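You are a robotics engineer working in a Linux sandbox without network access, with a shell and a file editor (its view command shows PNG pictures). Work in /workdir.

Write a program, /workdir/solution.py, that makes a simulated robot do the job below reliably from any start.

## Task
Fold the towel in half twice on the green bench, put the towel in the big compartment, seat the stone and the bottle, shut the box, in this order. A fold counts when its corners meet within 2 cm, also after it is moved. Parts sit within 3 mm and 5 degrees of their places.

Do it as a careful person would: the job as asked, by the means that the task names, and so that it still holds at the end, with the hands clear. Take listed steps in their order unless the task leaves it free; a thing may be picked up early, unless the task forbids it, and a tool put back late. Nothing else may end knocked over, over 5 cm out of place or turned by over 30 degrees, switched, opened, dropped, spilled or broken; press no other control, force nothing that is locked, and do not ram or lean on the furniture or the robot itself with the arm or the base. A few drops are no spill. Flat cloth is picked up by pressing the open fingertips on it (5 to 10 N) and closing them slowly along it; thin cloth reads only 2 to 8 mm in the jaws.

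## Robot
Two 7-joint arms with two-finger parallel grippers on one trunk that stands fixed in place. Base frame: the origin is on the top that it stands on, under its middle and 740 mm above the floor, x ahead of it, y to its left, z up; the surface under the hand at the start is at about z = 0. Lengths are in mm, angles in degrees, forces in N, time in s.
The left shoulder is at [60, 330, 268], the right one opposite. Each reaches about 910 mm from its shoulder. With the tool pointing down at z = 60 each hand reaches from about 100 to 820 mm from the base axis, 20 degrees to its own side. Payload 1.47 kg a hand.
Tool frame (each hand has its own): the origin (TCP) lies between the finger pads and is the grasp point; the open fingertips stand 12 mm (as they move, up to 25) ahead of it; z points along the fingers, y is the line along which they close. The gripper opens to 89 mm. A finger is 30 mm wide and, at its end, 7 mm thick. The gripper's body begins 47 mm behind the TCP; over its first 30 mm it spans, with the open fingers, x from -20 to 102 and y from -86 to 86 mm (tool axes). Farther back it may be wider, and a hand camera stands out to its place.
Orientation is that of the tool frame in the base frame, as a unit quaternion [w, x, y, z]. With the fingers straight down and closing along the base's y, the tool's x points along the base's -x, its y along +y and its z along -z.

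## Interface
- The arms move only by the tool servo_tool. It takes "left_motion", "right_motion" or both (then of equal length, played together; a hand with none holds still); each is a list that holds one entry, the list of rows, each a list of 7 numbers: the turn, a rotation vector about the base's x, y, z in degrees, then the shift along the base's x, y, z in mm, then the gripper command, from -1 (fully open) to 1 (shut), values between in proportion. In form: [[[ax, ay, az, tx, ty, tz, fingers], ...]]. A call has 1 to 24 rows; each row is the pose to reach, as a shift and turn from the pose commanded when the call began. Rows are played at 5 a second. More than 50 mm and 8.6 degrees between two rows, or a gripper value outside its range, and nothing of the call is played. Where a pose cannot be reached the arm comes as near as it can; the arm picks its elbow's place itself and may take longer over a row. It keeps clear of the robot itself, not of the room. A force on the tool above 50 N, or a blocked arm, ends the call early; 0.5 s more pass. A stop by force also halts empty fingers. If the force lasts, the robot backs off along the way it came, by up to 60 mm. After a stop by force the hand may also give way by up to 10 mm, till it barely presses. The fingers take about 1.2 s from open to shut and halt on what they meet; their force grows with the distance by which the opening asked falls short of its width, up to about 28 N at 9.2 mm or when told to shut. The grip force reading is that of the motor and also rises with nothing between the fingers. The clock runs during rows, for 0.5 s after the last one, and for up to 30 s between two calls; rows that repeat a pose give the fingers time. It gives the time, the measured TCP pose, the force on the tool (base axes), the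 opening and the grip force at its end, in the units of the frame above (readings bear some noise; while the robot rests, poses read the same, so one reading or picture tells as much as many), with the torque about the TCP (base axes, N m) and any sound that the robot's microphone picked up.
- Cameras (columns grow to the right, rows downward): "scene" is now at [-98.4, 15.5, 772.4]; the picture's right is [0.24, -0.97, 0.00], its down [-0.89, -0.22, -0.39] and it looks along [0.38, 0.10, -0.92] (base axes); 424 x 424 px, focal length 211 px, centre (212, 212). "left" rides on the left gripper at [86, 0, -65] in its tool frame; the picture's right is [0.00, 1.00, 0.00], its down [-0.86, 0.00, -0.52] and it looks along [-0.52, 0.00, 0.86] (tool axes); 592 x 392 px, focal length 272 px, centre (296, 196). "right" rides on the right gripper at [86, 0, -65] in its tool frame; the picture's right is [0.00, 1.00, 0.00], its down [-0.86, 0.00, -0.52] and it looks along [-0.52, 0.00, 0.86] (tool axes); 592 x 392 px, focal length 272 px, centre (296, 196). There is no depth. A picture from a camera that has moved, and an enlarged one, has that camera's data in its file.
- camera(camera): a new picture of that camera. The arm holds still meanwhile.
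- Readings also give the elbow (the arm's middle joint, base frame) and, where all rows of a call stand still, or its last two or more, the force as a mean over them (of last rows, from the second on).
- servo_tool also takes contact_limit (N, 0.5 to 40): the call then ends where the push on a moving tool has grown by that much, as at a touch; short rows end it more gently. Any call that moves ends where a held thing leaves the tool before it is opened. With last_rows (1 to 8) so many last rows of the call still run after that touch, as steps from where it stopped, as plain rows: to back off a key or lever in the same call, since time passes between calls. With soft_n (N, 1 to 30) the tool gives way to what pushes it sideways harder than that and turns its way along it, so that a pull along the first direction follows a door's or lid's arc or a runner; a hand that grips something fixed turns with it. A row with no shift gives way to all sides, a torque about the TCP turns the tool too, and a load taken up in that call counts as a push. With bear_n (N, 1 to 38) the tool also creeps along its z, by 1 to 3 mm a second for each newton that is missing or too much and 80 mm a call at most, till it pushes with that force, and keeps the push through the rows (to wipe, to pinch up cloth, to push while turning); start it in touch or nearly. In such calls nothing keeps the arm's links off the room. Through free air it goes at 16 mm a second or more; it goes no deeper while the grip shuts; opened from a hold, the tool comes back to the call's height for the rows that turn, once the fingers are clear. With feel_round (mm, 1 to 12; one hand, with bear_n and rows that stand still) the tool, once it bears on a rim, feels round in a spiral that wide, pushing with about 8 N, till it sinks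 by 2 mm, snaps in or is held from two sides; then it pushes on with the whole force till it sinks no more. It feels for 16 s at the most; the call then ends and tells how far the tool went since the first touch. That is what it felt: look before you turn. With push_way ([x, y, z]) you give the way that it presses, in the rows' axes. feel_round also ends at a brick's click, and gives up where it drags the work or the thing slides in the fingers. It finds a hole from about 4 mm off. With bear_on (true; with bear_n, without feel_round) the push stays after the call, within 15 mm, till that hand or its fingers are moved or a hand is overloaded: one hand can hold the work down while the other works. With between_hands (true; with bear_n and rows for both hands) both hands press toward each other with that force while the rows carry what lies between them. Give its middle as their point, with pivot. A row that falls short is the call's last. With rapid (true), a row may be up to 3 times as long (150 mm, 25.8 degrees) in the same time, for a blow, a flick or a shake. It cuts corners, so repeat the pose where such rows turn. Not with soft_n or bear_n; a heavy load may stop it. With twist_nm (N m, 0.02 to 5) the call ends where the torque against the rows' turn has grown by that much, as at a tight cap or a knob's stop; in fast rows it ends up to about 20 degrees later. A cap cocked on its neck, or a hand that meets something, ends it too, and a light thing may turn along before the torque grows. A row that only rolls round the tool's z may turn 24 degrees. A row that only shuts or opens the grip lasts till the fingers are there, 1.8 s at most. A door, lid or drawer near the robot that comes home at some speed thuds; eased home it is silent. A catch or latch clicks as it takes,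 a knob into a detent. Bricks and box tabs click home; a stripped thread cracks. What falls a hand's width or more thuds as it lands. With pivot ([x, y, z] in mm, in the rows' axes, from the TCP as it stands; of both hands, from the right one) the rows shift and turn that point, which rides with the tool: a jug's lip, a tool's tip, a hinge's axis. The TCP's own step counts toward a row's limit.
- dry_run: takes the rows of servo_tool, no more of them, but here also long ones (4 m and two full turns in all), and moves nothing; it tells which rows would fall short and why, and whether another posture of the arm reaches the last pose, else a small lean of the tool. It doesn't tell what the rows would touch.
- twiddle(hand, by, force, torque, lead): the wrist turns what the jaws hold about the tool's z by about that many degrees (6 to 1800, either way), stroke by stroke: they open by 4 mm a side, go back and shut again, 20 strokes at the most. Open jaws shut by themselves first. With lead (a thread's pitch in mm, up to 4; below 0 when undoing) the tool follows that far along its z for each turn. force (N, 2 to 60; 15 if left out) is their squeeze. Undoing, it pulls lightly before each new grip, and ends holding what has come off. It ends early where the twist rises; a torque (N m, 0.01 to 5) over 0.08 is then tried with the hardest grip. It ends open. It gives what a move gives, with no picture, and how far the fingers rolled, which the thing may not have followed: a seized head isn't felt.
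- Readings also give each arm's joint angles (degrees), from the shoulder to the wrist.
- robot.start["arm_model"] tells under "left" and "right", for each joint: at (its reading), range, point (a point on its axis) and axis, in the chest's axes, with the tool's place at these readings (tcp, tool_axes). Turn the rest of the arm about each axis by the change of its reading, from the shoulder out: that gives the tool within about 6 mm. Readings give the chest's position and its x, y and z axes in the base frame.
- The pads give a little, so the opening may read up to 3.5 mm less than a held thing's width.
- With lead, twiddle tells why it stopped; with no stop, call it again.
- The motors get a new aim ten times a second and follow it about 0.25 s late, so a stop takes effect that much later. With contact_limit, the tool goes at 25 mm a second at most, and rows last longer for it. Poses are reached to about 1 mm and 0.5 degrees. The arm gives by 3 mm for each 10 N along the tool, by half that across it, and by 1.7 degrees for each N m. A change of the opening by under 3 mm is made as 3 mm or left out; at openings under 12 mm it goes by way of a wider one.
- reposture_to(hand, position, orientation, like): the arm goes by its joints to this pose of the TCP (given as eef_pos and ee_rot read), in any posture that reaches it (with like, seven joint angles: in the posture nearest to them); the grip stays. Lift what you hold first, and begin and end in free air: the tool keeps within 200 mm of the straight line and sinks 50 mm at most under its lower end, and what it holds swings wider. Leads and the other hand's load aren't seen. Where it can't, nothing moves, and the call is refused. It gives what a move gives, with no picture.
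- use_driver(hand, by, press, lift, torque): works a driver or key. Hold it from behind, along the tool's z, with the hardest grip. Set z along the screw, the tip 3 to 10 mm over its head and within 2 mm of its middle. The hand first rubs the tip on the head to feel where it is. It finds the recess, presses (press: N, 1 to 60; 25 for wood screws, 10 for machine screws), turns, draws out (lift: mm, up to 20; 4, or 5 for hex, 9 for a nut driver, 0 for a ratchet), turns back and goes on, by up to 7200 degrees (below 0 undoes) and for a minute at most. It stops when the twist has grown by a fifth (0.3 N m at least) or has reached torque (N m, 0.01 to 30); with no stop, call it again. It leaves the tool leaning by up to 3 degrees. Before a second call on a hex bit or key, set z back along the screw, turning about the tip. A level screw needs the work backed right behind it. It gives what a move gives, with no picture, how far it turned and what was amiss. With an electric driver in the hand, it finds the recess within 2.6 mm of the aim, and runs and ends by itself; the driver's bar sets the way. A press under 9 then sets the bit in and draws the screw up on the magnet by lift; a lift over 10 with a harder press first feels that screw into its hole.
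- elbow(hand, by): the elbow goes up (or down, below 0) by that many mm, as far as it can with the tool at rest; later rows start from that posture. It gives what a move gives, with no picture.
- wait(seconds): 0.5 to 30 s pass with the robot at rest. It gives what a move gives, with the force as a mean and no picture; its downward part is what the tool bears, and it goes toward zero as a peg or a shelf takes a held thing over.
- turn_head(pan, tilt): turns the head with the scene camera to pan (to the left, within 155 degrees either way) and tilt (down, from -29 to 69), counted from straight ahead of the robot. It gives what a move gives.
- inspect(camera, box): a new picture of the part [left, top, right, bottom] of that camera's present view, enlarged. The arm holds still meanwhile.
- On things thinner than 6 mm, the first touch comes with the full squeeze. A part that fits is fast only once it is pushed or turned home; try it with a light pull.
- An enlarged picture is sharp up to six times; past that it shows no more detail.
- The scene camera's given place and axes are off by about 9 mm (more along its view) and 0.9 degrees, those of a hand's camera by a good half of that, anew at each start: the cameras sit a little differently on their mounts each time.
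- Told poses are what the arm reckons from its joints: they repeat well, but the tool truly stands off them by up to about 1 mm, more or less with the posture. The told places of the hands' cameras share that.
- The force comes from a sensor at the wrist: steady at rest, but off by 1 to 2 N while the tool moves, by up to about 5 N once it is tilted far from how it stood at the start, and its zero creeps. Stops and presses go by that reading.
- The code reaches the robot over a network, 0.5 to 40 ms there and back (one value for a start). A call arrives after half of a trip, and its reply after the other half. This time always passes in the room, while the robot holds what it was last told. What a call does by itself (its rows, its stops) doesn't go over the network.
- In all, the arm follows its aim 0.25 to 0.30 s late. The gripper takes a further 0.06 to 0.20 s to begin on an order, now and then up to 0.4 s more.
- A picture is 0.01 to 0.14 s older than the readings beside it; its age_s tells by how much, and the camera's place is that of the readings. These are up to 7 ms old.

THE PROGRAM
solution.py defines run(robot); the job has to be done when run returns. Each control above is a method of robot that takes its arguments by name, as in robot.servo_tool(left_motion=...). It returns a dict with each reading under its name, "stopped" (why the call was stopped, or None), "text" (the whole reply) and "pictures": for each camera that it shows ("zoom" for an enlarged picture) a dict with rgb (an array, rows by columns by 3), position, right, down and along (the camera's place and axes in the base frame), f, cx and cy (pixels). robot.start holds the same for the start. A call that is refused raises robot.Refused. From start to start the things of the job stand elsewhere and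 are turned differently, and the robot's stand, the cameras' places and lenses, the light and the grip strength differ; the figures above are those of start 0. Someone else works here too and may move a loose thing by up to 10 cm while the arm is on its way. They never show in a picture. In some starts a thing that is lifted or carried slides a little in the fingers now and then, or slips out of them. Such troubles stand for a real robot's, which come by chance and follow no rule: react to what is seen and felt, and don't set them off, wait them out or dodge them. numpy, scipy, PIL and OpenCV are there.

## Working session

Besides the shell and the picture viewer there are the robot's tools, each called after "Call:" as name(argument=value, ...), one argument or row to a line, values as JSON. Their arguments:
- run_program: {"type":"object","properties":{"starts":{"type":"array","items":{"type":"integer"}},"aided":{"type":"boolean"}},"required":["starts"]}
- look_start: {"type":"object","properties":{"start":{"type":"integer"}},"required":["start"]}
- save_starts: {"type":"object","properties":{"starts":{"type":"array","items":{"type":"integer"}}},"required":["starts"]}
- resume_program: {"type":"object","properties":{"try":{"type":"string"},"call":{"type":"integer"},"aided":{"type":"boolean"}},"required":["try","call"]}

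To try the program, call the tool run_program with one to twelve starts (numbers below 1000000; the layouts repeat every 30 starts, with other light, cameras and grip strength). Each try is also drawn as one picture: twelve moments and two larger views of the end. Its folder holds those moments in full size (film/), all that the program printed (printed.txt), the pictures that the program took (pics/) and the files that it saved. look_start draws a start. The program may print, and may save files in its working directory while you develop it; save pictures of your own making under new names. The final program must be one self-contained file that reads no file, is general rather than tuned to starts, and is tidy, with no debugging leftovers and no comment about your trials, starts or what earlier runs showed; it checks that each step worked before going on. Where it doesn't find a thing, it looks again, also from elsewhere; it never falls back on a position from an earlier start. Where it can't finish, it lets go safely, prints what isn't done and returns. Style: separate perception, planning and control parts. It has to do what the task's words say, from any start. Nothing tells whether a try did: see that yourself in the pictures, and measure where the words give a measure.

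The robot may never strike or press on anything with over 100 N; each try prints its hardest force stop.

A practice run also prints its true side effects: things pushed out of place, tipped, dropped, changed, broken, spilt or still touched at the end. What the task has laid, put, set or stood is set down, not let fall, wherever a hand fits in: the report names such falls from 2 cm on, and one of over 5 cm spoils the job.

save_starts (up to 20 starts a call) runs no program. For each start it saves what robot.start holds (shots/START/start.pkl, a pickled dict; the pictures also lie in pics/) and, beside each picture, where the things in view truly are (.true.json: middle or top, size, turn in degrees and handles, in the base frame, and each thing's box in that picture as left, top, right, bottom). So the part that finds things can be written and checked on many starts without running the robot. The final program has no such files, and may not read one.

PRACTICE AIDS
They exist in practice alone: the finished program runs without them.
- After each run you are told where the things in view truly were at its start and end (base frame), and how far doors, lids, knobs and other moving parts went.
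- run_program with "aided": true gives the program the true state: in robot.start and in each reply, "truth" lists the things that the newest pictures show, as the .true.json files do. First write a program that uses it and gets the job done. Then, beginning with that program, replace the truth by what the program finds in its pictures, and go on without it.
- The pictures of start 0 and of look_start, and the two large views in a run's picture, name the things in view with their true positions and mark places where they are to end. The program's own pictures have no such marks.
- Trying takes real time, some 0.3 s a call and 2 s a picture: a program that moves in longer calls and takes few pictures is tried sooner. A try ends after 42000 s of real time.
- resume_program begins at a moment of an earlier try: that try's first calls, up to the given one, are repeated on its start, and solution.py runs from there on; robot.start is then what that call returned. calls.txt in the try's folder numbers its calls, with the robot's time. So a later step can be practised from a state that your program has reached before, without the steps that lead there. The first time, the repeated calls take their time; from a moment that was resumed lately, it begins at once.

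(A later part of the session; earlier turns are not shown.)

View /workdir/dev/m.png

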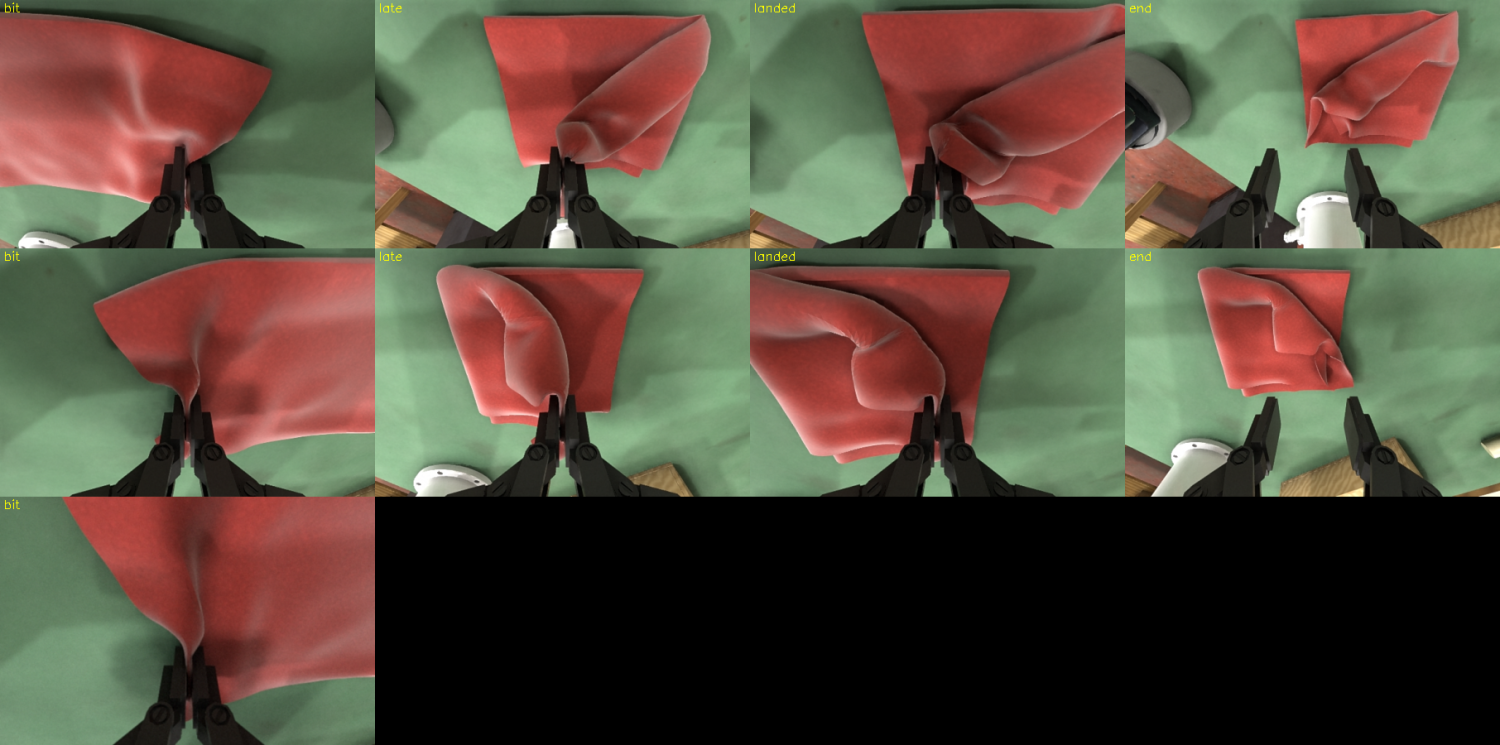

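```bash
cd /workdir/dev && sed -n 1,25p p1.py; cat fake.py | head -30
```

```text
from views import *
from fake import room_of
from maps2 import base,P
import time
def draw_course(im,c,col):
    cv2.polylines(im,[P(np.array([placed(c.station,*p)[:2] for p in c.stroke.sheet.corners()]))],True,col,1) if c.stroke.kind!='stow' else 0
    for j,a,b in zip(c.stance,c.carry[0],c.lay[-1]): cv2.circle(im,P(b[:2]),2,col,-1 if j.hand=='left' else 1)
def name(c): return f"{c.stroke.kind}:{c.cost:.0f} "+','.join(f'{j.hand[0]}{j.side:+d}/{j.lean:.0f}' for j in c.stance)
if __name__=='__main__':
  ims=[]
  for s in map(int,sys.argv[1:]):
    room,th=room_of(s); im=base(s,room); t=things_of(s)['towel']; t0=time.time()
    pl=StrokePlanner(room,th['box']); pl.mind(room); C=np.array(t['centre'][:2])
    holds=[Hold(spreading(LEAST_SPAN,e),[placed(np.r_[C,a],-65,o) for o in (44,-44)]) for a in range(0,360,45) for e in (1,-1)]
    out=[]
    for col in ((255,0,0),(0,0,255),(200,0,200),(0,0,0)):
        c=next(pl.courses(holds),None)
        if c is None: out.append('NONE'); break
        out.append(name(c)+f' ({time.time()-t0:.0f}s)'); draw_course(im,c,col); holds=c.stroke.next_holds(c.station)
    print(s,' | '.join(out),flush=True); ims.append(im)
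  save(ims,4)
from truth import *
def room_of(s):
    th=things_of(s); b=rect_of(th['green bench']); u=left_of(direction(b.yaw)); u=u*np.sign(u[0])
    things={n:Thing(n,standing(th[k]['centre'],th[k]['yaw'])) for n,k in NAMES.items() if k in th}
    return Room(b,[(b.centre+u*325,-u)] if b.centre[0]>235 else [(b.centre-u*325,u)],{n:t.prism for n,t in things.items()}),things
```

```bash
cd /workdir/dev && sed -n 1,14p maps2.py; cat > edge1.py <<'E'
from views import *
from fake import room_of
from maps2 import base,P
ims=[]
for s in range(20):
    room,th=room_of(s); im=base(s,room); b=room.bench; r=room.without('lid','stone','bottle')
    cs=b.corners(); F=[]
    for p,q in zip(cs,np.roll(cs,-1,0)):
        for t in np.arange(80,norm(q-p)-80,20): F.append(np.r_[p+unit(q-p)*t,heading(q-p)+90])
    F=np.array(F)
    clear=np.min([r.clearance(placed(F,a,c)[:,:2]) for a in range(20,290,25) for c in (-76,-25,25,76)],0)
    short=np.min([r.clearance(placed(F,a,c)[:,:2]) for a in range(20,140,25) for c in (-76,-25,25,76)],0)
    for k,(h,sd) in enumerate(itertools.product(HANDS,(1,-1))):
        j=Jaw(h,sd); m=[]
        for a,z,t in ((-10,0,58),(130,110,20),(240,10,0)):
            st=np.c_[placed(F,a),np.full(len(F),z),np.full(len(F),t)]
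            q=upright_posture(h,j.pose(st,50.)); tool=arm_chain(h,q)[2]
            m.append(np.min([3*(joint_slack(q)-3),reach_slack(q),room_gap(h,q,r.walls)-13,3*things_gap(tool,gripper_points(50.),[*r.prisms.values(),*FEET])],0))
        for f,c,sh,m0,ma in zip(F,clear,short,m[0],np.min(m,0)):
            if sh>3 and m0>0: cv2.circle(im,P(placed(f,-8-14*k)[:2]),2 if c>3 and ma>0 else 1,(255,0,0) if h=='left' else (0,0,255),-1)
    ims.append(im)
save(ims,5)
E
python3 edge1.py
```

```text
from views import *
from fake import room_of
K=0.17
def P(p): p=np.asarray(p,float); return np.stack([(900-p[...,1])*K,(760-p[...,0])*K],-1).round().astype(np.int32)
def base(s,room,k=None):
    im=np.full((int(1000*K),int(1800*K),3),255,np.uint8)
    cv2.fillPoly(im,[P(room.bench.corners())],(170,220,170))
    for n,r in room.prisms.items(): cv2.fillPoly(im,[P(r.corners())],{'box':(150,90,30),'lid':(230,190,120),'stone':(255,120,0),'bottle':(0,0,255),'towel':(220,60,60)}[n])
    p,n=room.walls[0]; cv2.line(im,P(p+900*left_of(n)),P(p-900*left_of(n)),(0,0,0),2)
    for f in FEET: cv2.circle(im,P(f.centre),int(f.rim*K),(90,90,90),-1)
    cv2.putText(im,str(s),(3,14),0,0.5,(0,0,0),1); return im
if __name__=='__main__':
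    ims=[]
    for s in range(20):
```

View /workdir/dev/m.png

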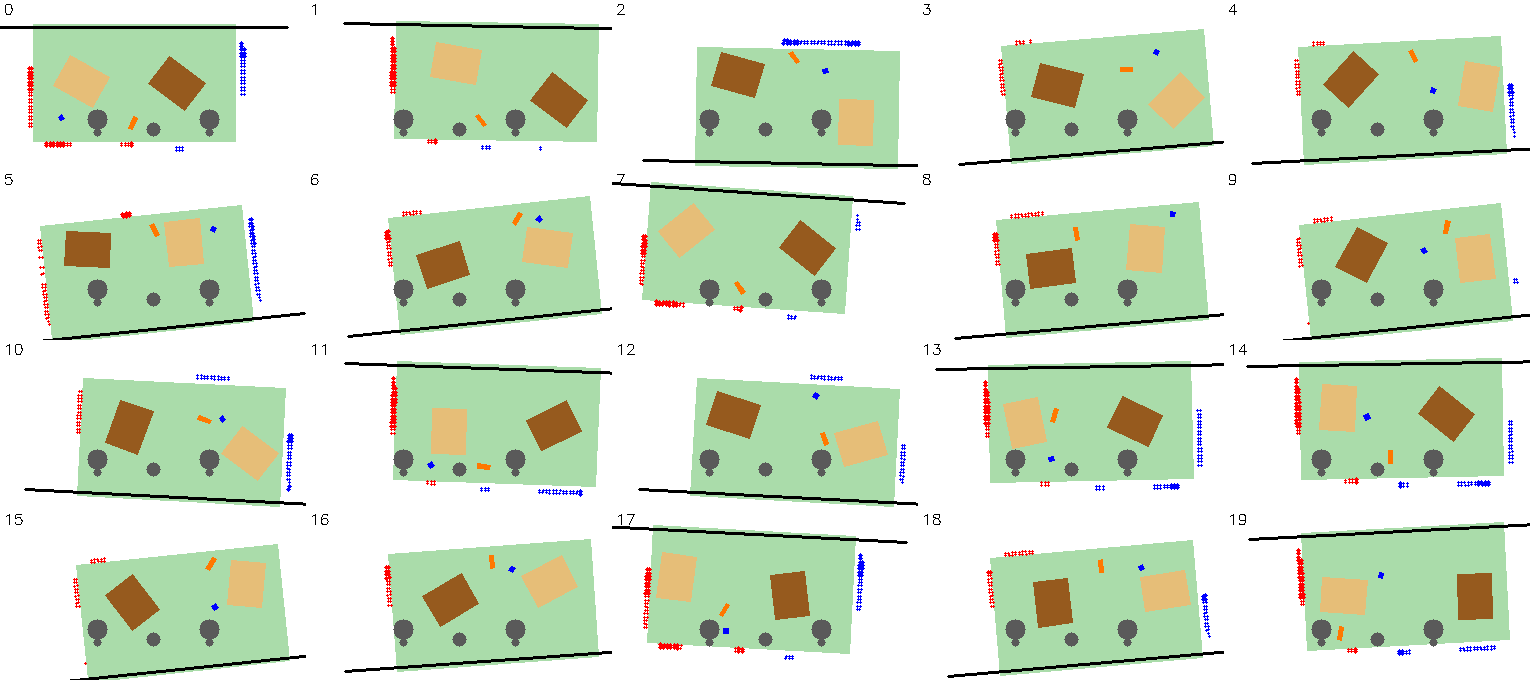

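```bash
cd /workdir && python3 - <<'E'
s=open('dev/e3.py').read()
i=s.index('def run(robot)')
open('dev/e3.py','w').write(s[:i]+'''def run(robot):
  try:
    V = pop_variant(); print(V)
    place, (stroke, station) = restore(robot, V.get('state', '039_start19/s121.pkl')); arms = place.arms
    T = place.towel = Towel([place.eyes.look(V.get('cam', 'right'))], place.bench)
    if V.get('pat'):
        K = KK(); a = np.r_[K[:, :2].mean(0), T.prism.yaw + 90]; a[2] += 180 * ((T.prism.centre - a[:2]) @ direction(a[2]) < 0)
        far = (T.outline - a[:2]) @ direction(a[2]); far = np.percentile(far, 90); print('far', far)
        P = lambda j, y, z: j.pose(np.r_[placed(a, far - 8, y, 90), z, 0], 30.)
        j = max([Jaw('right', s) for s in (1, -1)], key=lambda j: min(joint_slack(upright_posture('right', P(j, y, 0))) for y in (-125, 125)))
        arms.grip({'right': 30.}); place.travel('right', P(j, -120, 90.))
        for y in np.linspace(-120, 120, 4):
            arms.move({'right': P(j, y, 30.)}); arms.move({'right': P(j, y, -3.)}, step=6., contact_limit=10.); arms.move({'right': P(j, y, 30.)})
        tw('patted', a); snap(place, 'right', None, 'patted')
        T = place.find_towel(T.prism.centre)
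    f = Folder(place, Packer(place))
    course, approach = f._choose(folded_holds(T, stroke, station)); st = course.station; b = course.carry[0][:, :3].mean(0)
    tw('start', b)
    bite2(f, course, approach, V); h = f.hands[0]
    tw(f'bit {[arms.width(h) for h in f.hands]}', b)
    def key(along, z):
        s = course.lay[-1].copy(); s[:, :3] = [placed(st, along, o) for o in course.stroke.offsets]; s[:, 3] = z; return s
    D = V.get('drag', 60.)
    f._glide([course.carry[1] + [0, 0, 0, 0, 0], course.carry[1] + [0, 0, 0, 60, 0], key(-D, 315.)], 32.0, settle=2); tw('hang', st); snap(place, h, None, 'hang')
    f._glide([key(100 - D / 2, 200.), key(215., 115.)], 24.0, settle=1); tw('far', st)
    f._glide([key(150., 110.), key(90., 80.)], 24.0, settle=1); snap(place, h, None, 'mid'); tw('mid', st)
    K = KK(); low = K[K[:, 2].argsort()[:2], :2].mean(0); side = -np.sign(sum(course.stroke.offsets))
    st = placed(np.r_[low, st[2]], 0., -side * HALF_SIDE / 2); L = V.get('land', 20.)
    f._glide([key(L + 20, 40.), key(L, 7.)], 20., settle=1); tw('landed', st)
    f.let_go(V.get('rel', 56.)); snap(place, h, None, 'end'); tw('end', st)
    place.find_towel(placed(st, 70.)[:2]); keep(place, course.stroke, st); print('calls', _S['calls'], list(place.eyes.last))
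  except Exception: print(traceback.format_exc()[-300:])
''')
E
echo '[{"anchor":1,"inner":38,"drag":80},{"anchor":1,"inner":38,"drag":80,"pat":1}]' > dev/queue.json; python3 dev/build.py dev/tail.py dev/res.py dev/e3.py
```

```text
(no output)
```

Call:
resume_program(
  try="039_start19",
  call=121,
  aided=true,
)

```text
start 19: the program ran to its end; ended at 329 s after 10 calls; force stops 0; side effects: shop towel is still touched; picture: runs/053_start19/film.png
truly, at the start (base frame, mm): towel middle [291.0, -171.0, 14.0], its own corners [[273.0, -173.0, 1.0], [237.0, -217.0, 13.0], [243.0, -240.0, 10.0], [372.0, -79.0, 1.0]], 30% lying open; green bench top [314.0, -164.0, 0.0], turned -87.0 degrees; cleaning kit box middle [255.0, -574.0, 31.0], turned -89.0 degrees; oilstone middle [37.0, 219.0, 13.0], turned 171.0 degrees; dropper bottle middle [377.0, -21.0, 23.0], turned -50.0 degrees; kit box lid middle [258.0, 199.0, 20.0], turned 176.0 degrees
truly, at the end (base frame, mm): towel middle [394.0, -282.0, 184.0], its own corners [[375.0, -338.0, 26.0], [359.0, -382.0, 65.0], [358.0, -322.0, 334.0], [359.0, -323.0, 321.0]], 9% lying open; green bench top [314.0, -164.0, 0.0], turned -87.0 degrees; big compartment top [224.0, -575.0, 6.0], turned -89.0 degrees; cleaning kit box middle [255.0, -574.0, 31.0], turned -89.0 degrees; oilstone middle [37.0, 219.0, 13.0], turned 171.0 degrees; dropper bottle middle [532.0, -574.0, 14.0], turned -85.0 degrees; kit box lid middle [258.0, 199.0, 20.0], turned 176.0 degrees
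{'anchor': 1, 'inner': 38, 'drag': 80}
TOWEL start open 0.5 top 19.0 [[286, 82, 2], [282, 93, 1], [-9, 89, 8], [-10, 82, 1]] dist [10, 11, 291, 292, 295, 296]
TOWEL bit [2.9, 3.2] open 0.45 top 32.0 [[287, 79, 2], [283, 90, 1], [22, 79, 22], [18, 77, 11]] dist [11, 12, 263, 266, 266, 269]
^^^^^^^^^^^^^^^^^^^^^^^^^^^^^^^^^^^^^
  File "solution.py", line 2042, in _glide
    touched = self.arms.play({hand: [row[hand] for row in rows] for hand in self.hands}, **options)
  File "solution.py", line 1572, in play
    raise Trouble(stopped or "out of reach")
<run_path>.Trouble: out of reach
```

Call:
resume_program(
  try="039_start19",
  call=121,
  aided=true,
)

```text
start 19: the program ran to its end; ended at 359 s after 29 calls; force stops 0; side effects: shop towel is still touched; picture: runs/054_start19/film.png
truly, at the start (base frame, mm): towel middle [291.0, -171.0, 14.0], its own corners [[273.0, -173.0, 1.0], [237.0, -217.0, 13.0], [243.0, -240.0, 10.0], [372.0, -79.0, 1.0]], 30% lying open; green bench top [314.0, -164.0, 0.0], turned -87.0 degrees; cleaning kit box middle [255.0, -574.0, 31.0], turned -89.0 degrees; oilstone middle [37.0, 219.0, 13.0], turned 171.0 degrees; dropper bottle middle [377.0, -21.0, 23.0], turned -50.0 degrees; kit box lid middle [258.0, 199.0, 20.0], turned 176.0 degrees
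truly, at the end (base frame, mm): towel middle [411.0, -257.0, 179.0], its own corners [[445.0, -264.0, 11.0], [365.0, -338.0, 41.0], [366.0, -331.0, 314.0], [446.0, -274.0, 230.0]], 10% lying open; green bench top [314.0, -164.0, 0.0], turned -87.0 degrees; big compartment top [224.0, -575.0, 6.0], turned -89.0 degrees; cleaning kit box middle [255.0, -574.0, 31.0], turned -89.0 degrees; oilstone middle [37.0, 219.0, 13.0], turned 171.0 degrees; dropper bottle middle [532.0, -574.0, 14.0], turned -85.0 degrees; kit box lid middle [258.0, 199.0, 20.0], turned 176.0 degrees
{'anchor': 1, 'inner': 38, 'drag': 80, 'pat': 1}
far 149.47069295567715
TOWEL patted open 0.5 top 17.0 [[8, 149, 4], [0, 146, 4], [3, -151, 10], [5, -149, 1]] dist [8, 9, 295, 297, 298, 299]
TOWEL start open 0.5 top 17.0 [[286, 82, 4], [284, 90, 4], [-13, 87, 10], [-11, 85, 1]] dist [8, 9, 295, 297, 298, 299]
TOWEL bit [2.9, 4.7] open 0.46 top 24.0 [[286, 82, 4], [283, 90, 4], [9, 82, 9], [19, 82, 15]] dist [9, 12, 265, 268, 275, 278]
^^^^^^^^^^^^^^^^^^^^^^^^^^^^^^^^^^^^^
  File "solution.py", line 2042, in _glide
    touched = self.arms.play({hand: [row[hand] for row in rows] for hand in self.hands}, **options)
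  File "solution.py", line 1572, in play
    raise Trouble(stopped or "out of reach")
<run_path>.Trouble: out of reach
```

```bash
cd /workdir; python3 dev/cat.py 053 054
```

```text
Traceback (most recent call last):
  File "/workdir/dev/cat.py", line 2, in <module>
    ims=[cv2.imread(glob.glob(f'/workdir/runs/{r}_start*/strip.png')[0]) for r in sys.argv[1:]]
                    ~~~~~~~~~~~~~~~~~~~~~~~~~~~~~~~~~~~~~~~~~~~~~~~~^^^
IndexError: list index out of range
```

View /workdir/dev/m.png

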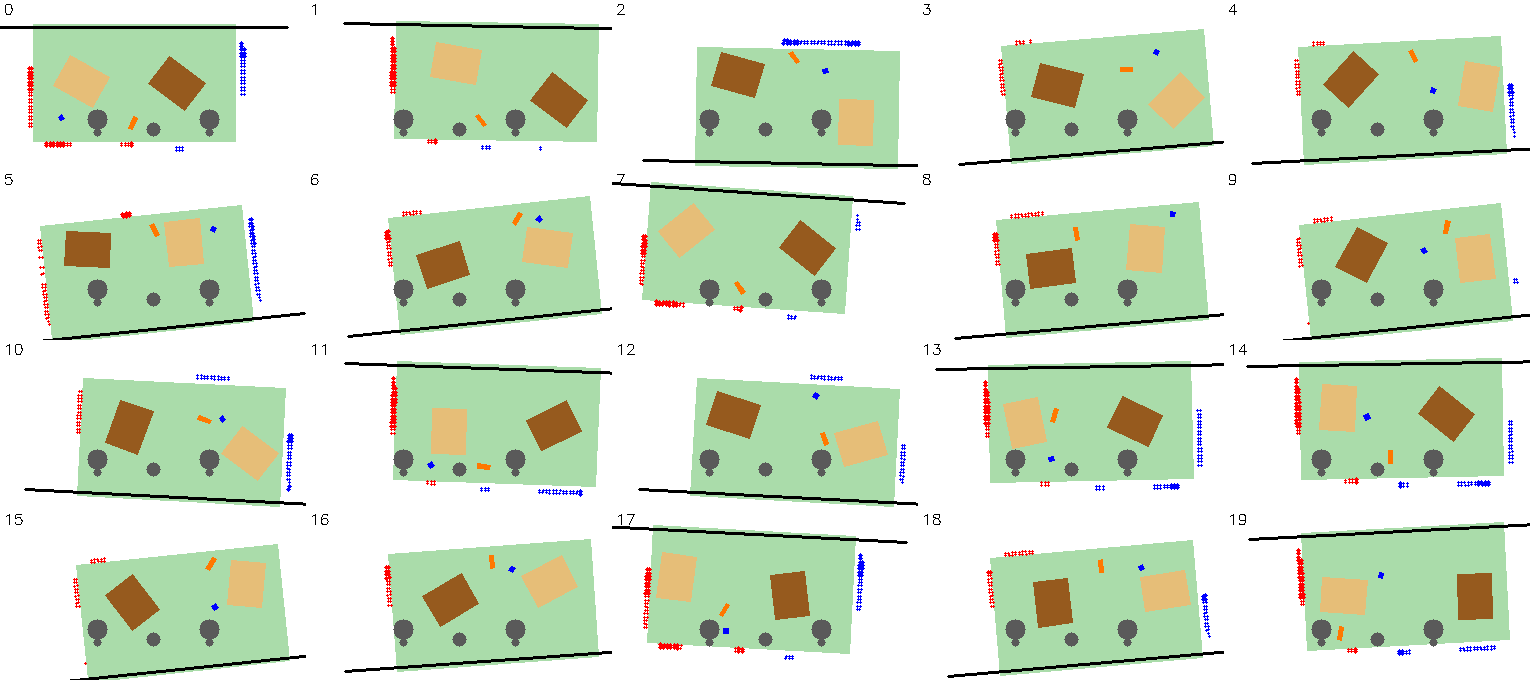

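```bash
cd /workdir && cat > dev/e5.py <<'E'
def run(robot):
  try:
    V = pop_variant(); print(V)
    place, (stroke, station) = restore(robot, V.get('state', '039_start19/s143.pkl')); arms = place.arms
    T = place.towel = Towel([place.eyes.look('right')], place.bench); room = place.room.without('towel')
    K = KK(); ref = np.r_[K[:, :2].mean(0), 48.]; tw('start', ref)   # along: pushing way; across: scooping way
    W, inner, push = 88., V.get('inner', 68.), V.get('push', 26.)
    def bp(j, w, z): return j.pose(np.r_[placed(ref, inner - w / 2, V.get('inset', 62.)), z, np.degrees(np.arctan2(3., w + 7))], w)
    mid = (inner + push) / 2
    def sp(j, y, z, tilt=50., w=50., along=mid, turned=90.):
        t = np.radians(tilt); f = placed(placed(ref, along, y, turned), w / 2 * np.cos(t))
        return j.pose(np.r_[f, z + (w / 2 + 6.5) * np.sin(t), tilt], max(w, 3.))
    best = []
    for s1, s2, lean in itertools.product((1, -1), (1, -1), (0, 12)):
        B, A = Jaw('left', s1, lean * s1), Jaw('right', s2)
        q = {'left': upright_posture('left', bp(B, W, 0.)), 'right': upright_posture('right', sp(A, 25., 0.))}
        best.append((min(arms_gap(q), *(arm_margin(h, q[h], room, 50.) for h in q)), B, A)); print(round(best[-1][0]), arms_gap(q).round(), end='; ')
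    _, B, A = max(best, key=lambda b: b[0]); print(B, A)
    arms.grip({'left': W, 'right': 50.}); place.travel('right', sp(A, -70., 90.)); place.travel('left', bp(B, W, 90.))
    arms.move({'left': bp(B, W, 40.), 'right': sp(A, -35., 12.)}, settle=1); arms.move({'left': bp(B, W, 6.)}, step=6., contact_limit=6.)
    arms.move({'right': sp(A, -35., -5.)}, step=2., contact_limit=2.); z0 = arms.pose('right').point[2] - sp(A, -35., 0.).point[2]; print('touch', z0, arms.force('right')); z0 += 1.2
    arms.move({'right': sp(A, -35., z0)})
    ws = np.r_[[W] * 4, np.linspace(W, inner - push, 10)[1:], inner - push]
    arms.play({'left': [bp(B, w, 6.) for w in ws]}, {'left': ws}, bear_n=5., bear_on=True)
    def show(tag): snap(place, 'right', None, tag); tw(tag, ref)
    show('arch')
    arms.move({'right': sp(A, V.get('in', 22.), z0)}, step=6., settle=1); show('in')
    ws = np.linspace(inner - push, W, 6)[1:]; dz = arms.pose('left').point[2] - bp(B, inner - push, 0.).point[2]
    arms.play({'left': [bp(B, w, dz) for w in ws]}, {'left': ws}); show('relaxed')
    y, z, t, al, tu = V.get('grip', (32., 14., 62., 28., 60.))
    arms.move({'right': sp(A, y, z, t, along=al, turned=tu)}, step=5., settle=1); show('deeper')
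    arms.shift('left', 110 * UP, step=20.)
    ws = np.linspace(50, 0, 8)[1:]
    arms.play({'right': [sp(A, y, z, t, w, al, tu) for w in [*ws, 0]]}, {'right': [*ws, 0]}); show(f'shut {arms.width("right")}')
    arms.shift('left', np.r_[0, 120, 60.]); place.rest('left')
    def cp(along, z, tilt, w=3.): return A.pose(np.r_[placed(placed(ref, 0, 0, 45.), along), z, tilt], w)
    arms.move({'right': cp(60, 110, 35)}, step=20.); arms.move({'right': cp(130, 250, 0)}, step=25., settle=1); show('hang')
    arms.move({'right': cp(150, 185, 0)}, step=25.); arms.move({'right': cp(95, 135, 0)}, step=25.); arms.move({'right': cp(37, 70, 0)}, step=20.)
    arms.move({'right': cp(10, 12, 0)}, step=20., settle=1); show('laid')
    arms.grip({'right': 30.}); tw('open', ref); arms.shift('right', 100 * UP, step=20.); show('end')
  except Exception: print(traceback.format_exc()[-300:])
E
echo '[{}]' > dev/queue.json; python3 dev/build.py dev/tail.py dev/res.py dev/e5.py
```

```text
(no output)
```

Call:
resume_program(
  try="039_start19",
  call=143,
  aided=true,
)

```text
start 19: the program ran to its end; ended at 408 s after 34 calls; force stops 0; side effects: none; picture: runs/055_start19/film.png
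truly, at the start (base frame, mm): towel middle [291.0, -171.0, 14.0], its own corners [[273.0, -173.0, 1.0], [237.0, -217.0, 13.0], [243.0, -240.0, 10.0], [372.0, -79.0, 1.0]], 30% lying open; green bench top [314.0, -164.0, 0.0], turned -87.0 degrees; cleaning kit box middle [255.0, -574.0, 31.0], turned -89.0 degrees; oilstone middle [37.0, 219.0, 13.0], turned 171.0 degrees; dropper bottle middle [377.0, -21.0, 23.0], turned -50.0 degrees; kit box lid middle [258.0, 199.0, 20.0], turned 176.0 degrees
truly, at the end (base frame, mm): towel middle [337.0, -248.0, 11.0], its own corners [[273.0, -303.0, 1.0], [260.0, -282.0, 1.0], [338.0, -378.0, 3.0], [328.0, -349.0, 6.0]], 31% lying open; green bench top [314.0, -164.0, 0.0], turned -87.0 degrees; cleaning kit box middle [255.0, -574.0, 31.0], turned -89.0 degrees; oilstone middle [37.0, 219.0, 13.0], turned 171.0 degrees; dropper bottle middle [532.0, -574.0, 14.0], turned -85.0 degrees; kit box lid middle [258.0, 199.0, 20.0], turned 176.0 degrees
{}
TOWEL start open 0.28 top 24.0 [[-16, 2, 1], [-9, 16, 5], [12, -14, 19], [13, -5, 5]] dist [17, 17, 30, 30, 36, 39]
-5 -5.0; 10 10.0; -5 -5.0; 10 10.0; -14 -14.0; -22 -22.0; -14 -14.0; -22 -22.0; Jaw(hand='left', side=1, lean=12) Jaw(hand='right', side=1, lean=0.0)
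touch -0.17108390042488963 [0. 0. 0.]
TOWEL arch open 0.23 top 45.0 [[2, 11, 1], [7, 26, 1], [16, -14, 34], [15, -5, 28]] dist [10, 16, 34, 42, 44, 53]
TOWEL in open 0.22 top 53.0 [[-2, 16, 4], [9, 25, 1], [9, 3, 31], [18, 11, 25]] dist [13, 14, 29, 29, 32, 37]
TOWEL relaxed open 0.24 top 36.0 [[-5, 11, 1], [-4, 29, 1], [10, -2, 26], [16, 11, 18]] dist [16, 18, 27, 32, 32, 42]
TOWEL deeper open 0.25 top 53.0 [[-18, 27, 24], [-13, 36, 1], [2, 12, 53], [4, 33, 29]] dist [24, 25, 32, 33, 38, 59]
TOWEL shut 3.6 open 0.26 top 41.0 [[-18, 20, 7], [-17, 40, 1], [-1, 6, 41], [6, 34, 25]] dist [21, 33, 34, 34, 41, 55]
TOWEL hang open 0.14 top 291.0 [[-23, 87, 4], [-16, 117, 4], [84, 101, 291], [77, 106, 260]] dist [31, 32, 273, 276, 304, 307]
TOWEL laid open 0.29 top 52.0 [[-29, 82, 1], [-22, 107, 1], [-2, 16, 52], [-8, 20, 21]] dist [26, 32, 68, 88, 90, 106]
TOWEL open open 0.29 top 54.0 [[-29, 83, 1], [-22, 107, 1], [-17, 8, 54], [-19, 15, 23]] dist [25, 32, 72, 93, 95, 113]
TOWEL end open 0.31 top 28.0 [[-29, 83, 1], [-22, 107, 1], [-41, -15, 3], [-26, 12, 6]] dist [25, 31, 72, 96, 99, 124]
```

```bash
cd /workdir && ls && wc -l src/*.py dev/*.py && cat src/a_head.py
```

```text
dev
pics
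runs
shots
solution.py
src
start0
   237 src/a_head.py
   103 src/b_view.py
   285 src/c_edges.py
    92 src/d_towel.py
   146 src/e_arm.py
    97 src/f_route.py
   142 src/g_parts.py
   410 src/g_strokes.py
   306 src/h_control.py
   191 src/i_parts.py
   162 src/j_folder.py
    14 dev/bite.py
     6 dev/build.py
    48 dev/calib.py
    22 dev/calib2.py
    21 dev/calib3.py
    27 dev/calib4.py
     4 dev/cat.py
    23 dev/cloth.py
    21 dev/colors.py
    39 dev/e1.py
    34 dev/e2.py
    47 dev/e3.py
    33 dev/e4.py
    41 dev/e5.py
     7 dev/ed.py
    22 dev/edge1.py
     5 dev/fake.py
    65 dev/feas.py
    10 dev/heap.py
    38 dev/iktest.py
  2171 dev/lib.py
    30 dev/maps.py
    19 dev/maps2.py
    15 dev/mont.py
    21 dev/p1.py
     8 dev/p2.py
    30 dev/res.py
    16 dev/rigid.py
    24 dev/sc1.py
    12 dev/show.py
    17 dev/space.py
    17 dev/survey.py
    13 dev/t1.py
    31 dev/t2.py
    11 dev/t3.py
    10 dev/t4.py
    21 dev/t5.py
    35 dev/t6.py
    44 dev/tail.py
    20 dev/truth.py
    14 dev/tw0.py
    13 dev/tw1.py
    19 dev/tw2.py
    19 dev/views.py
    19 dev/x1.py
    94 dev/xl2.py
   106 dev/xlib.py
  5547 total
"""Fold the towel twice, pack the cleaning kit and shut its box.

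Lengths are in mm and angles in degrees, in the robot's base frame, unless a name says otherwise.
The file has four parts: perception (pictures to poses), planning (poses to motions),
control (motions to robot calls) and the job, which ties them together step by step.
"""
import copy
import itertools
from dataclasses import dataclass, field, replace
from functools import cached_property

import cv2
import numpy as np
from scipy import ndimage
from scipy.optimize import least_squares
from scipy.spatial.transform import Rotation

HANDS = ("left", "right")
UP = np.array([0.0, 0.0, 1.0])
FULL_OPENING = 89.0


class Trouble(Exception):
    """A step did not work out; the caller may look again and retry."""


# ======================================================================================
# Geometry shared by all parts
# ======================================================================================

def other(hand):
    return HANDS[hand == "left"]


def unit(vector):
    vector = np.asarray(vector, float)
    return vector / np.maximum(np.linalg.norm(vector, axis=-1, keepdims=True), 1e-9)


def norm(vector):
    return np.linalg.norm(vector, axis=-1)


def heading(vector):
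    vector = np.asarray(vector, float)
    return np.degrees(np.arctan2(vector[..., 1], vector[..., 0]))


def direction(angle):
    angle = np.radians(angle)
    return np.stack([np.cos(angle), np.sin(angle)], -1)


def left_of(vector):
    vector = np.asarray(vector, float)
    return np.stack([-vector[..., 1], vector[..., 0]], -1)


def wrap(angle, period=360.0):
    return (angle + period / 2) % period - period / 2


def at_height(xy, z):
    xy = np.asarray(xy, float)[..., :2]
    return np.concatenate([xy, np.broadcast_to(z, xy.shape[:-1])[..., None]], -1)


def turn(axis, angle):
    """Rotation matrices about the axis 0, 1 or 2, for one angle or an array of angles."""
    angle = np.radians(angle)
    i, j = (axis + 1) % 3, (axis + 2) % 3
    matrix = np.zeros(np.shape(angle) + (3, 3))
    matrix[..., axis, axis] = 1.0
    matrix[..., i, i] = matrix[..., j, j] = np.cos(angle)
    matrix[..., j, i] = np.sin(angle)
    matrix[..., i, j] = -matrix[..., j, i]
    return matrix


def turn_vector(matrix):
    return Rotation.from_matrix(matrix).as_rotvec(degrees=True)


def turn_matrix(vector):
    return Rotation.from_rotvec(vector, degrees=True).as_matrix()


FINGERS_DOWN = np.diag([-1.0, 1.0, -1.0])


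def tool_axes(yaw, pitch=0.0, roll=0.0):
    """Fingers down with the camera on the side opposite to `yaw`; a positive pitch leans the wrist that way too."""
    return turn(2, yaw) @ turn(0, roll) @ turn(1, pitch) @ FINGERS_DOWN


def tip_length(opening):
    """How far the fingertips stand ahead of the tool's origin; the fingers swing on links of 55 mm."""
    return np.sqrt(55.0 ** 2 - (opening / 2 - 9.0) ** 2) - 30.0


@dataclass
class Pose:
    point: np.ndarray
    axes: np.ndarray

    def shifted(self, shift):
        return Pose(self.point + shift, self.axes)

    def at(self, z):
        return Pose(at_height(self.point, z), self.axes)

    def outward(self, local):
        return self.point + np.asarray(local, float) @ self.axes.T

    def inward(self, points):
        return (np.asarray(points, float) - self.point) @ self.axes

    def then(self, local):
        return Pose(self.point + (self.axes @ local.point[..., None])[..., 0], self.axes @ local.axes)

    def __getitem__(self, index):
        return Pose(self.point[index], self.axes[index])

    def inverse(self):
        return Pose(-self.point @ self.axes, self.axes.T)


@dataclass
class Rect:
    """An upright prism on the bench: a rectangle with its first side along `yaw`, grown all round by `rim`."""
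    centre: np.ndarray
    yaw: float
    size: tuple
    height: float = 0.0
    rim: float = 0.0

    def outward(self, local):
        local = np.asarray(local, float)
        along = direction(self.yaw)
        return self.centre + local[..., :1] * along + local[..., 1:2] * left_of(along)

    def inward(self, points):
        along = direction(self.yaw)
        return (np.asarray(points, float)[..., :2] - self.centre) @ np.stack([along, left_of(along)], 1)

    def corners(self):
        return self.outward(np.array([[1, 1], [-1, 1], [-1, -1], [1, -1]]) * (np.array(self.size) / 2 + self.rim))

    def lattice(self, spacing):
        steps = [np.linspace(-side / 2, side / 2, int(side / spacing) + 2) for side in self.size]
        return self.outward(np.stack(np.meshgrid(*steps), -1).reshape(-1, 2))

    def distance(self, points):
        """Signed distance from the outline, negative inside."""
        along, across = np.moveaxis(np.abs(self.inward(points)) - np.array(self.size) / 2, -1, 0)
        return np.sqrt(along.clip(0) ** 2 + across.clip(0) ** 2) + np.maximum(along, across).clip(max=0) - self.rim


def disc(centre, radius, height=0.0):
    return Rect(np.asarray(centre, float)[:2], 0.0, (0.0, 0.0), height, radius)


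def bounding_rect(points, height=0.0):
    centre, size, yaw = cv2.minAreaRect(np.asarray(points, np.float32)[:, :2].copy())
    if size[0] < size[1]:
        size, yaw = size[::-1], yaw + 90
    return Rect(np.array(centre), yaw, size, height)


def cuboid(length, width, low, high):
    return np.array(list(itertools.product((-length / 2, length / 2), (-width / 2, width / 2), (low, high))))


def drum(radius, low, high):
    return np.concatenate([at_height(radius * direction(np.arange(0, 360, 15)), z) for z in (low, high)])


# ======================================================================================
# The things of the job and the fixed parts of the robot
# ======================================================================================

BOTTLE_BODY, BOTTLE_CAP = drum(13.9, 0, 30.5), drum(6.9, 35, 44.3)
HULLS = {"box": cuboid(202, 264, 0, 62), "shut box": cuboid(202, 264, 0, 67), "lid": cuboid(202, 264, 6, 11),
         "stone": cuboid(75, 25, 0, 25), "bottle": np.r_[BOTTLE_BODY, BOTTLE_CAP]}
KNOB = drum(15, 11, 39)
BOX_WALL, BOX_FLOOR, INSERT_TOP = 7.0, 6.0, 20.0
COMPARTMENT = Rect(np.array([0.0, -31.0]), 0.0, (188.0, 188.0))
SEATS = {"stone": (37.6, 88.15, 8.0), "bottle": (-50.05, 89.9, 8.0), "lid": (0.0, 0.0, 56.0)}
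POCKETS = {"stone": cuboid(76.6, 26.4, 12, 12) + SEATS["stone"], "bottle": drum(14.8, 12, 12) + SEATS["bottle"]}
TOWEL_SIDE = 305.0
SHOULDER = {"left": np.array([60.0, 330.0, 268.0]), "right": np.array([60.0, -330.0, 268.0])}
FEET = [disc((x, side * 330), radius, height) for x, radius, height in ((60, 63, 14), (60, 50, 268), (-15, 25, 60))
        for side in (1, -1)] + [disc((0, 0), 46, 100)]


@dataclass
class Thing:
    """A rigid thing; its pose is that of the middle of its underside."""
    name: str
    pose: Pose

    @property
    def upright(self):
        return self.pose.axes[2, 2] > 0.9

    @property
    def yaw(self):
        return float(heading(self.pose.axes[:, 0 if self.upright else 2]))

    @property
    def prism(self):
        points = self.pose.outward(np.r_[HULLS[self.name], KNOB] if self.name == "lid" else HULLS[self.name])
        return bounding_rect(points, points[:, 2].max())

    @property
    def centre(self):
        return self.prism.centre

    @property
    def floor(self):
        """The height of what it rests on."""
        return self.pose.point[2] - (0.0 if self.upright else 14.0)

    @property
    def skin(self):
        """Points all over its top and its underside."""
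        low = self.pose.outward(HULLS[self.name])[:, 2].min()
        return np.concatenate([at_height(self.prism.lattice(45), z) for z in (low, self.prism.height)])


def standing(xy, yaw, z=0.0):
    return Pose(at_height(xy, z), turn(2, yaw))


def lying(xy, yaw, z=0.0):
    """The pose of the bottle on its side, with its middle over `xy` and its cap towards `yaw`."""
    return Pose(at_height(xy - 22.5 * direction(yaw), z + 14.0), turn(2, yaw) @ turn(1, 90))
```

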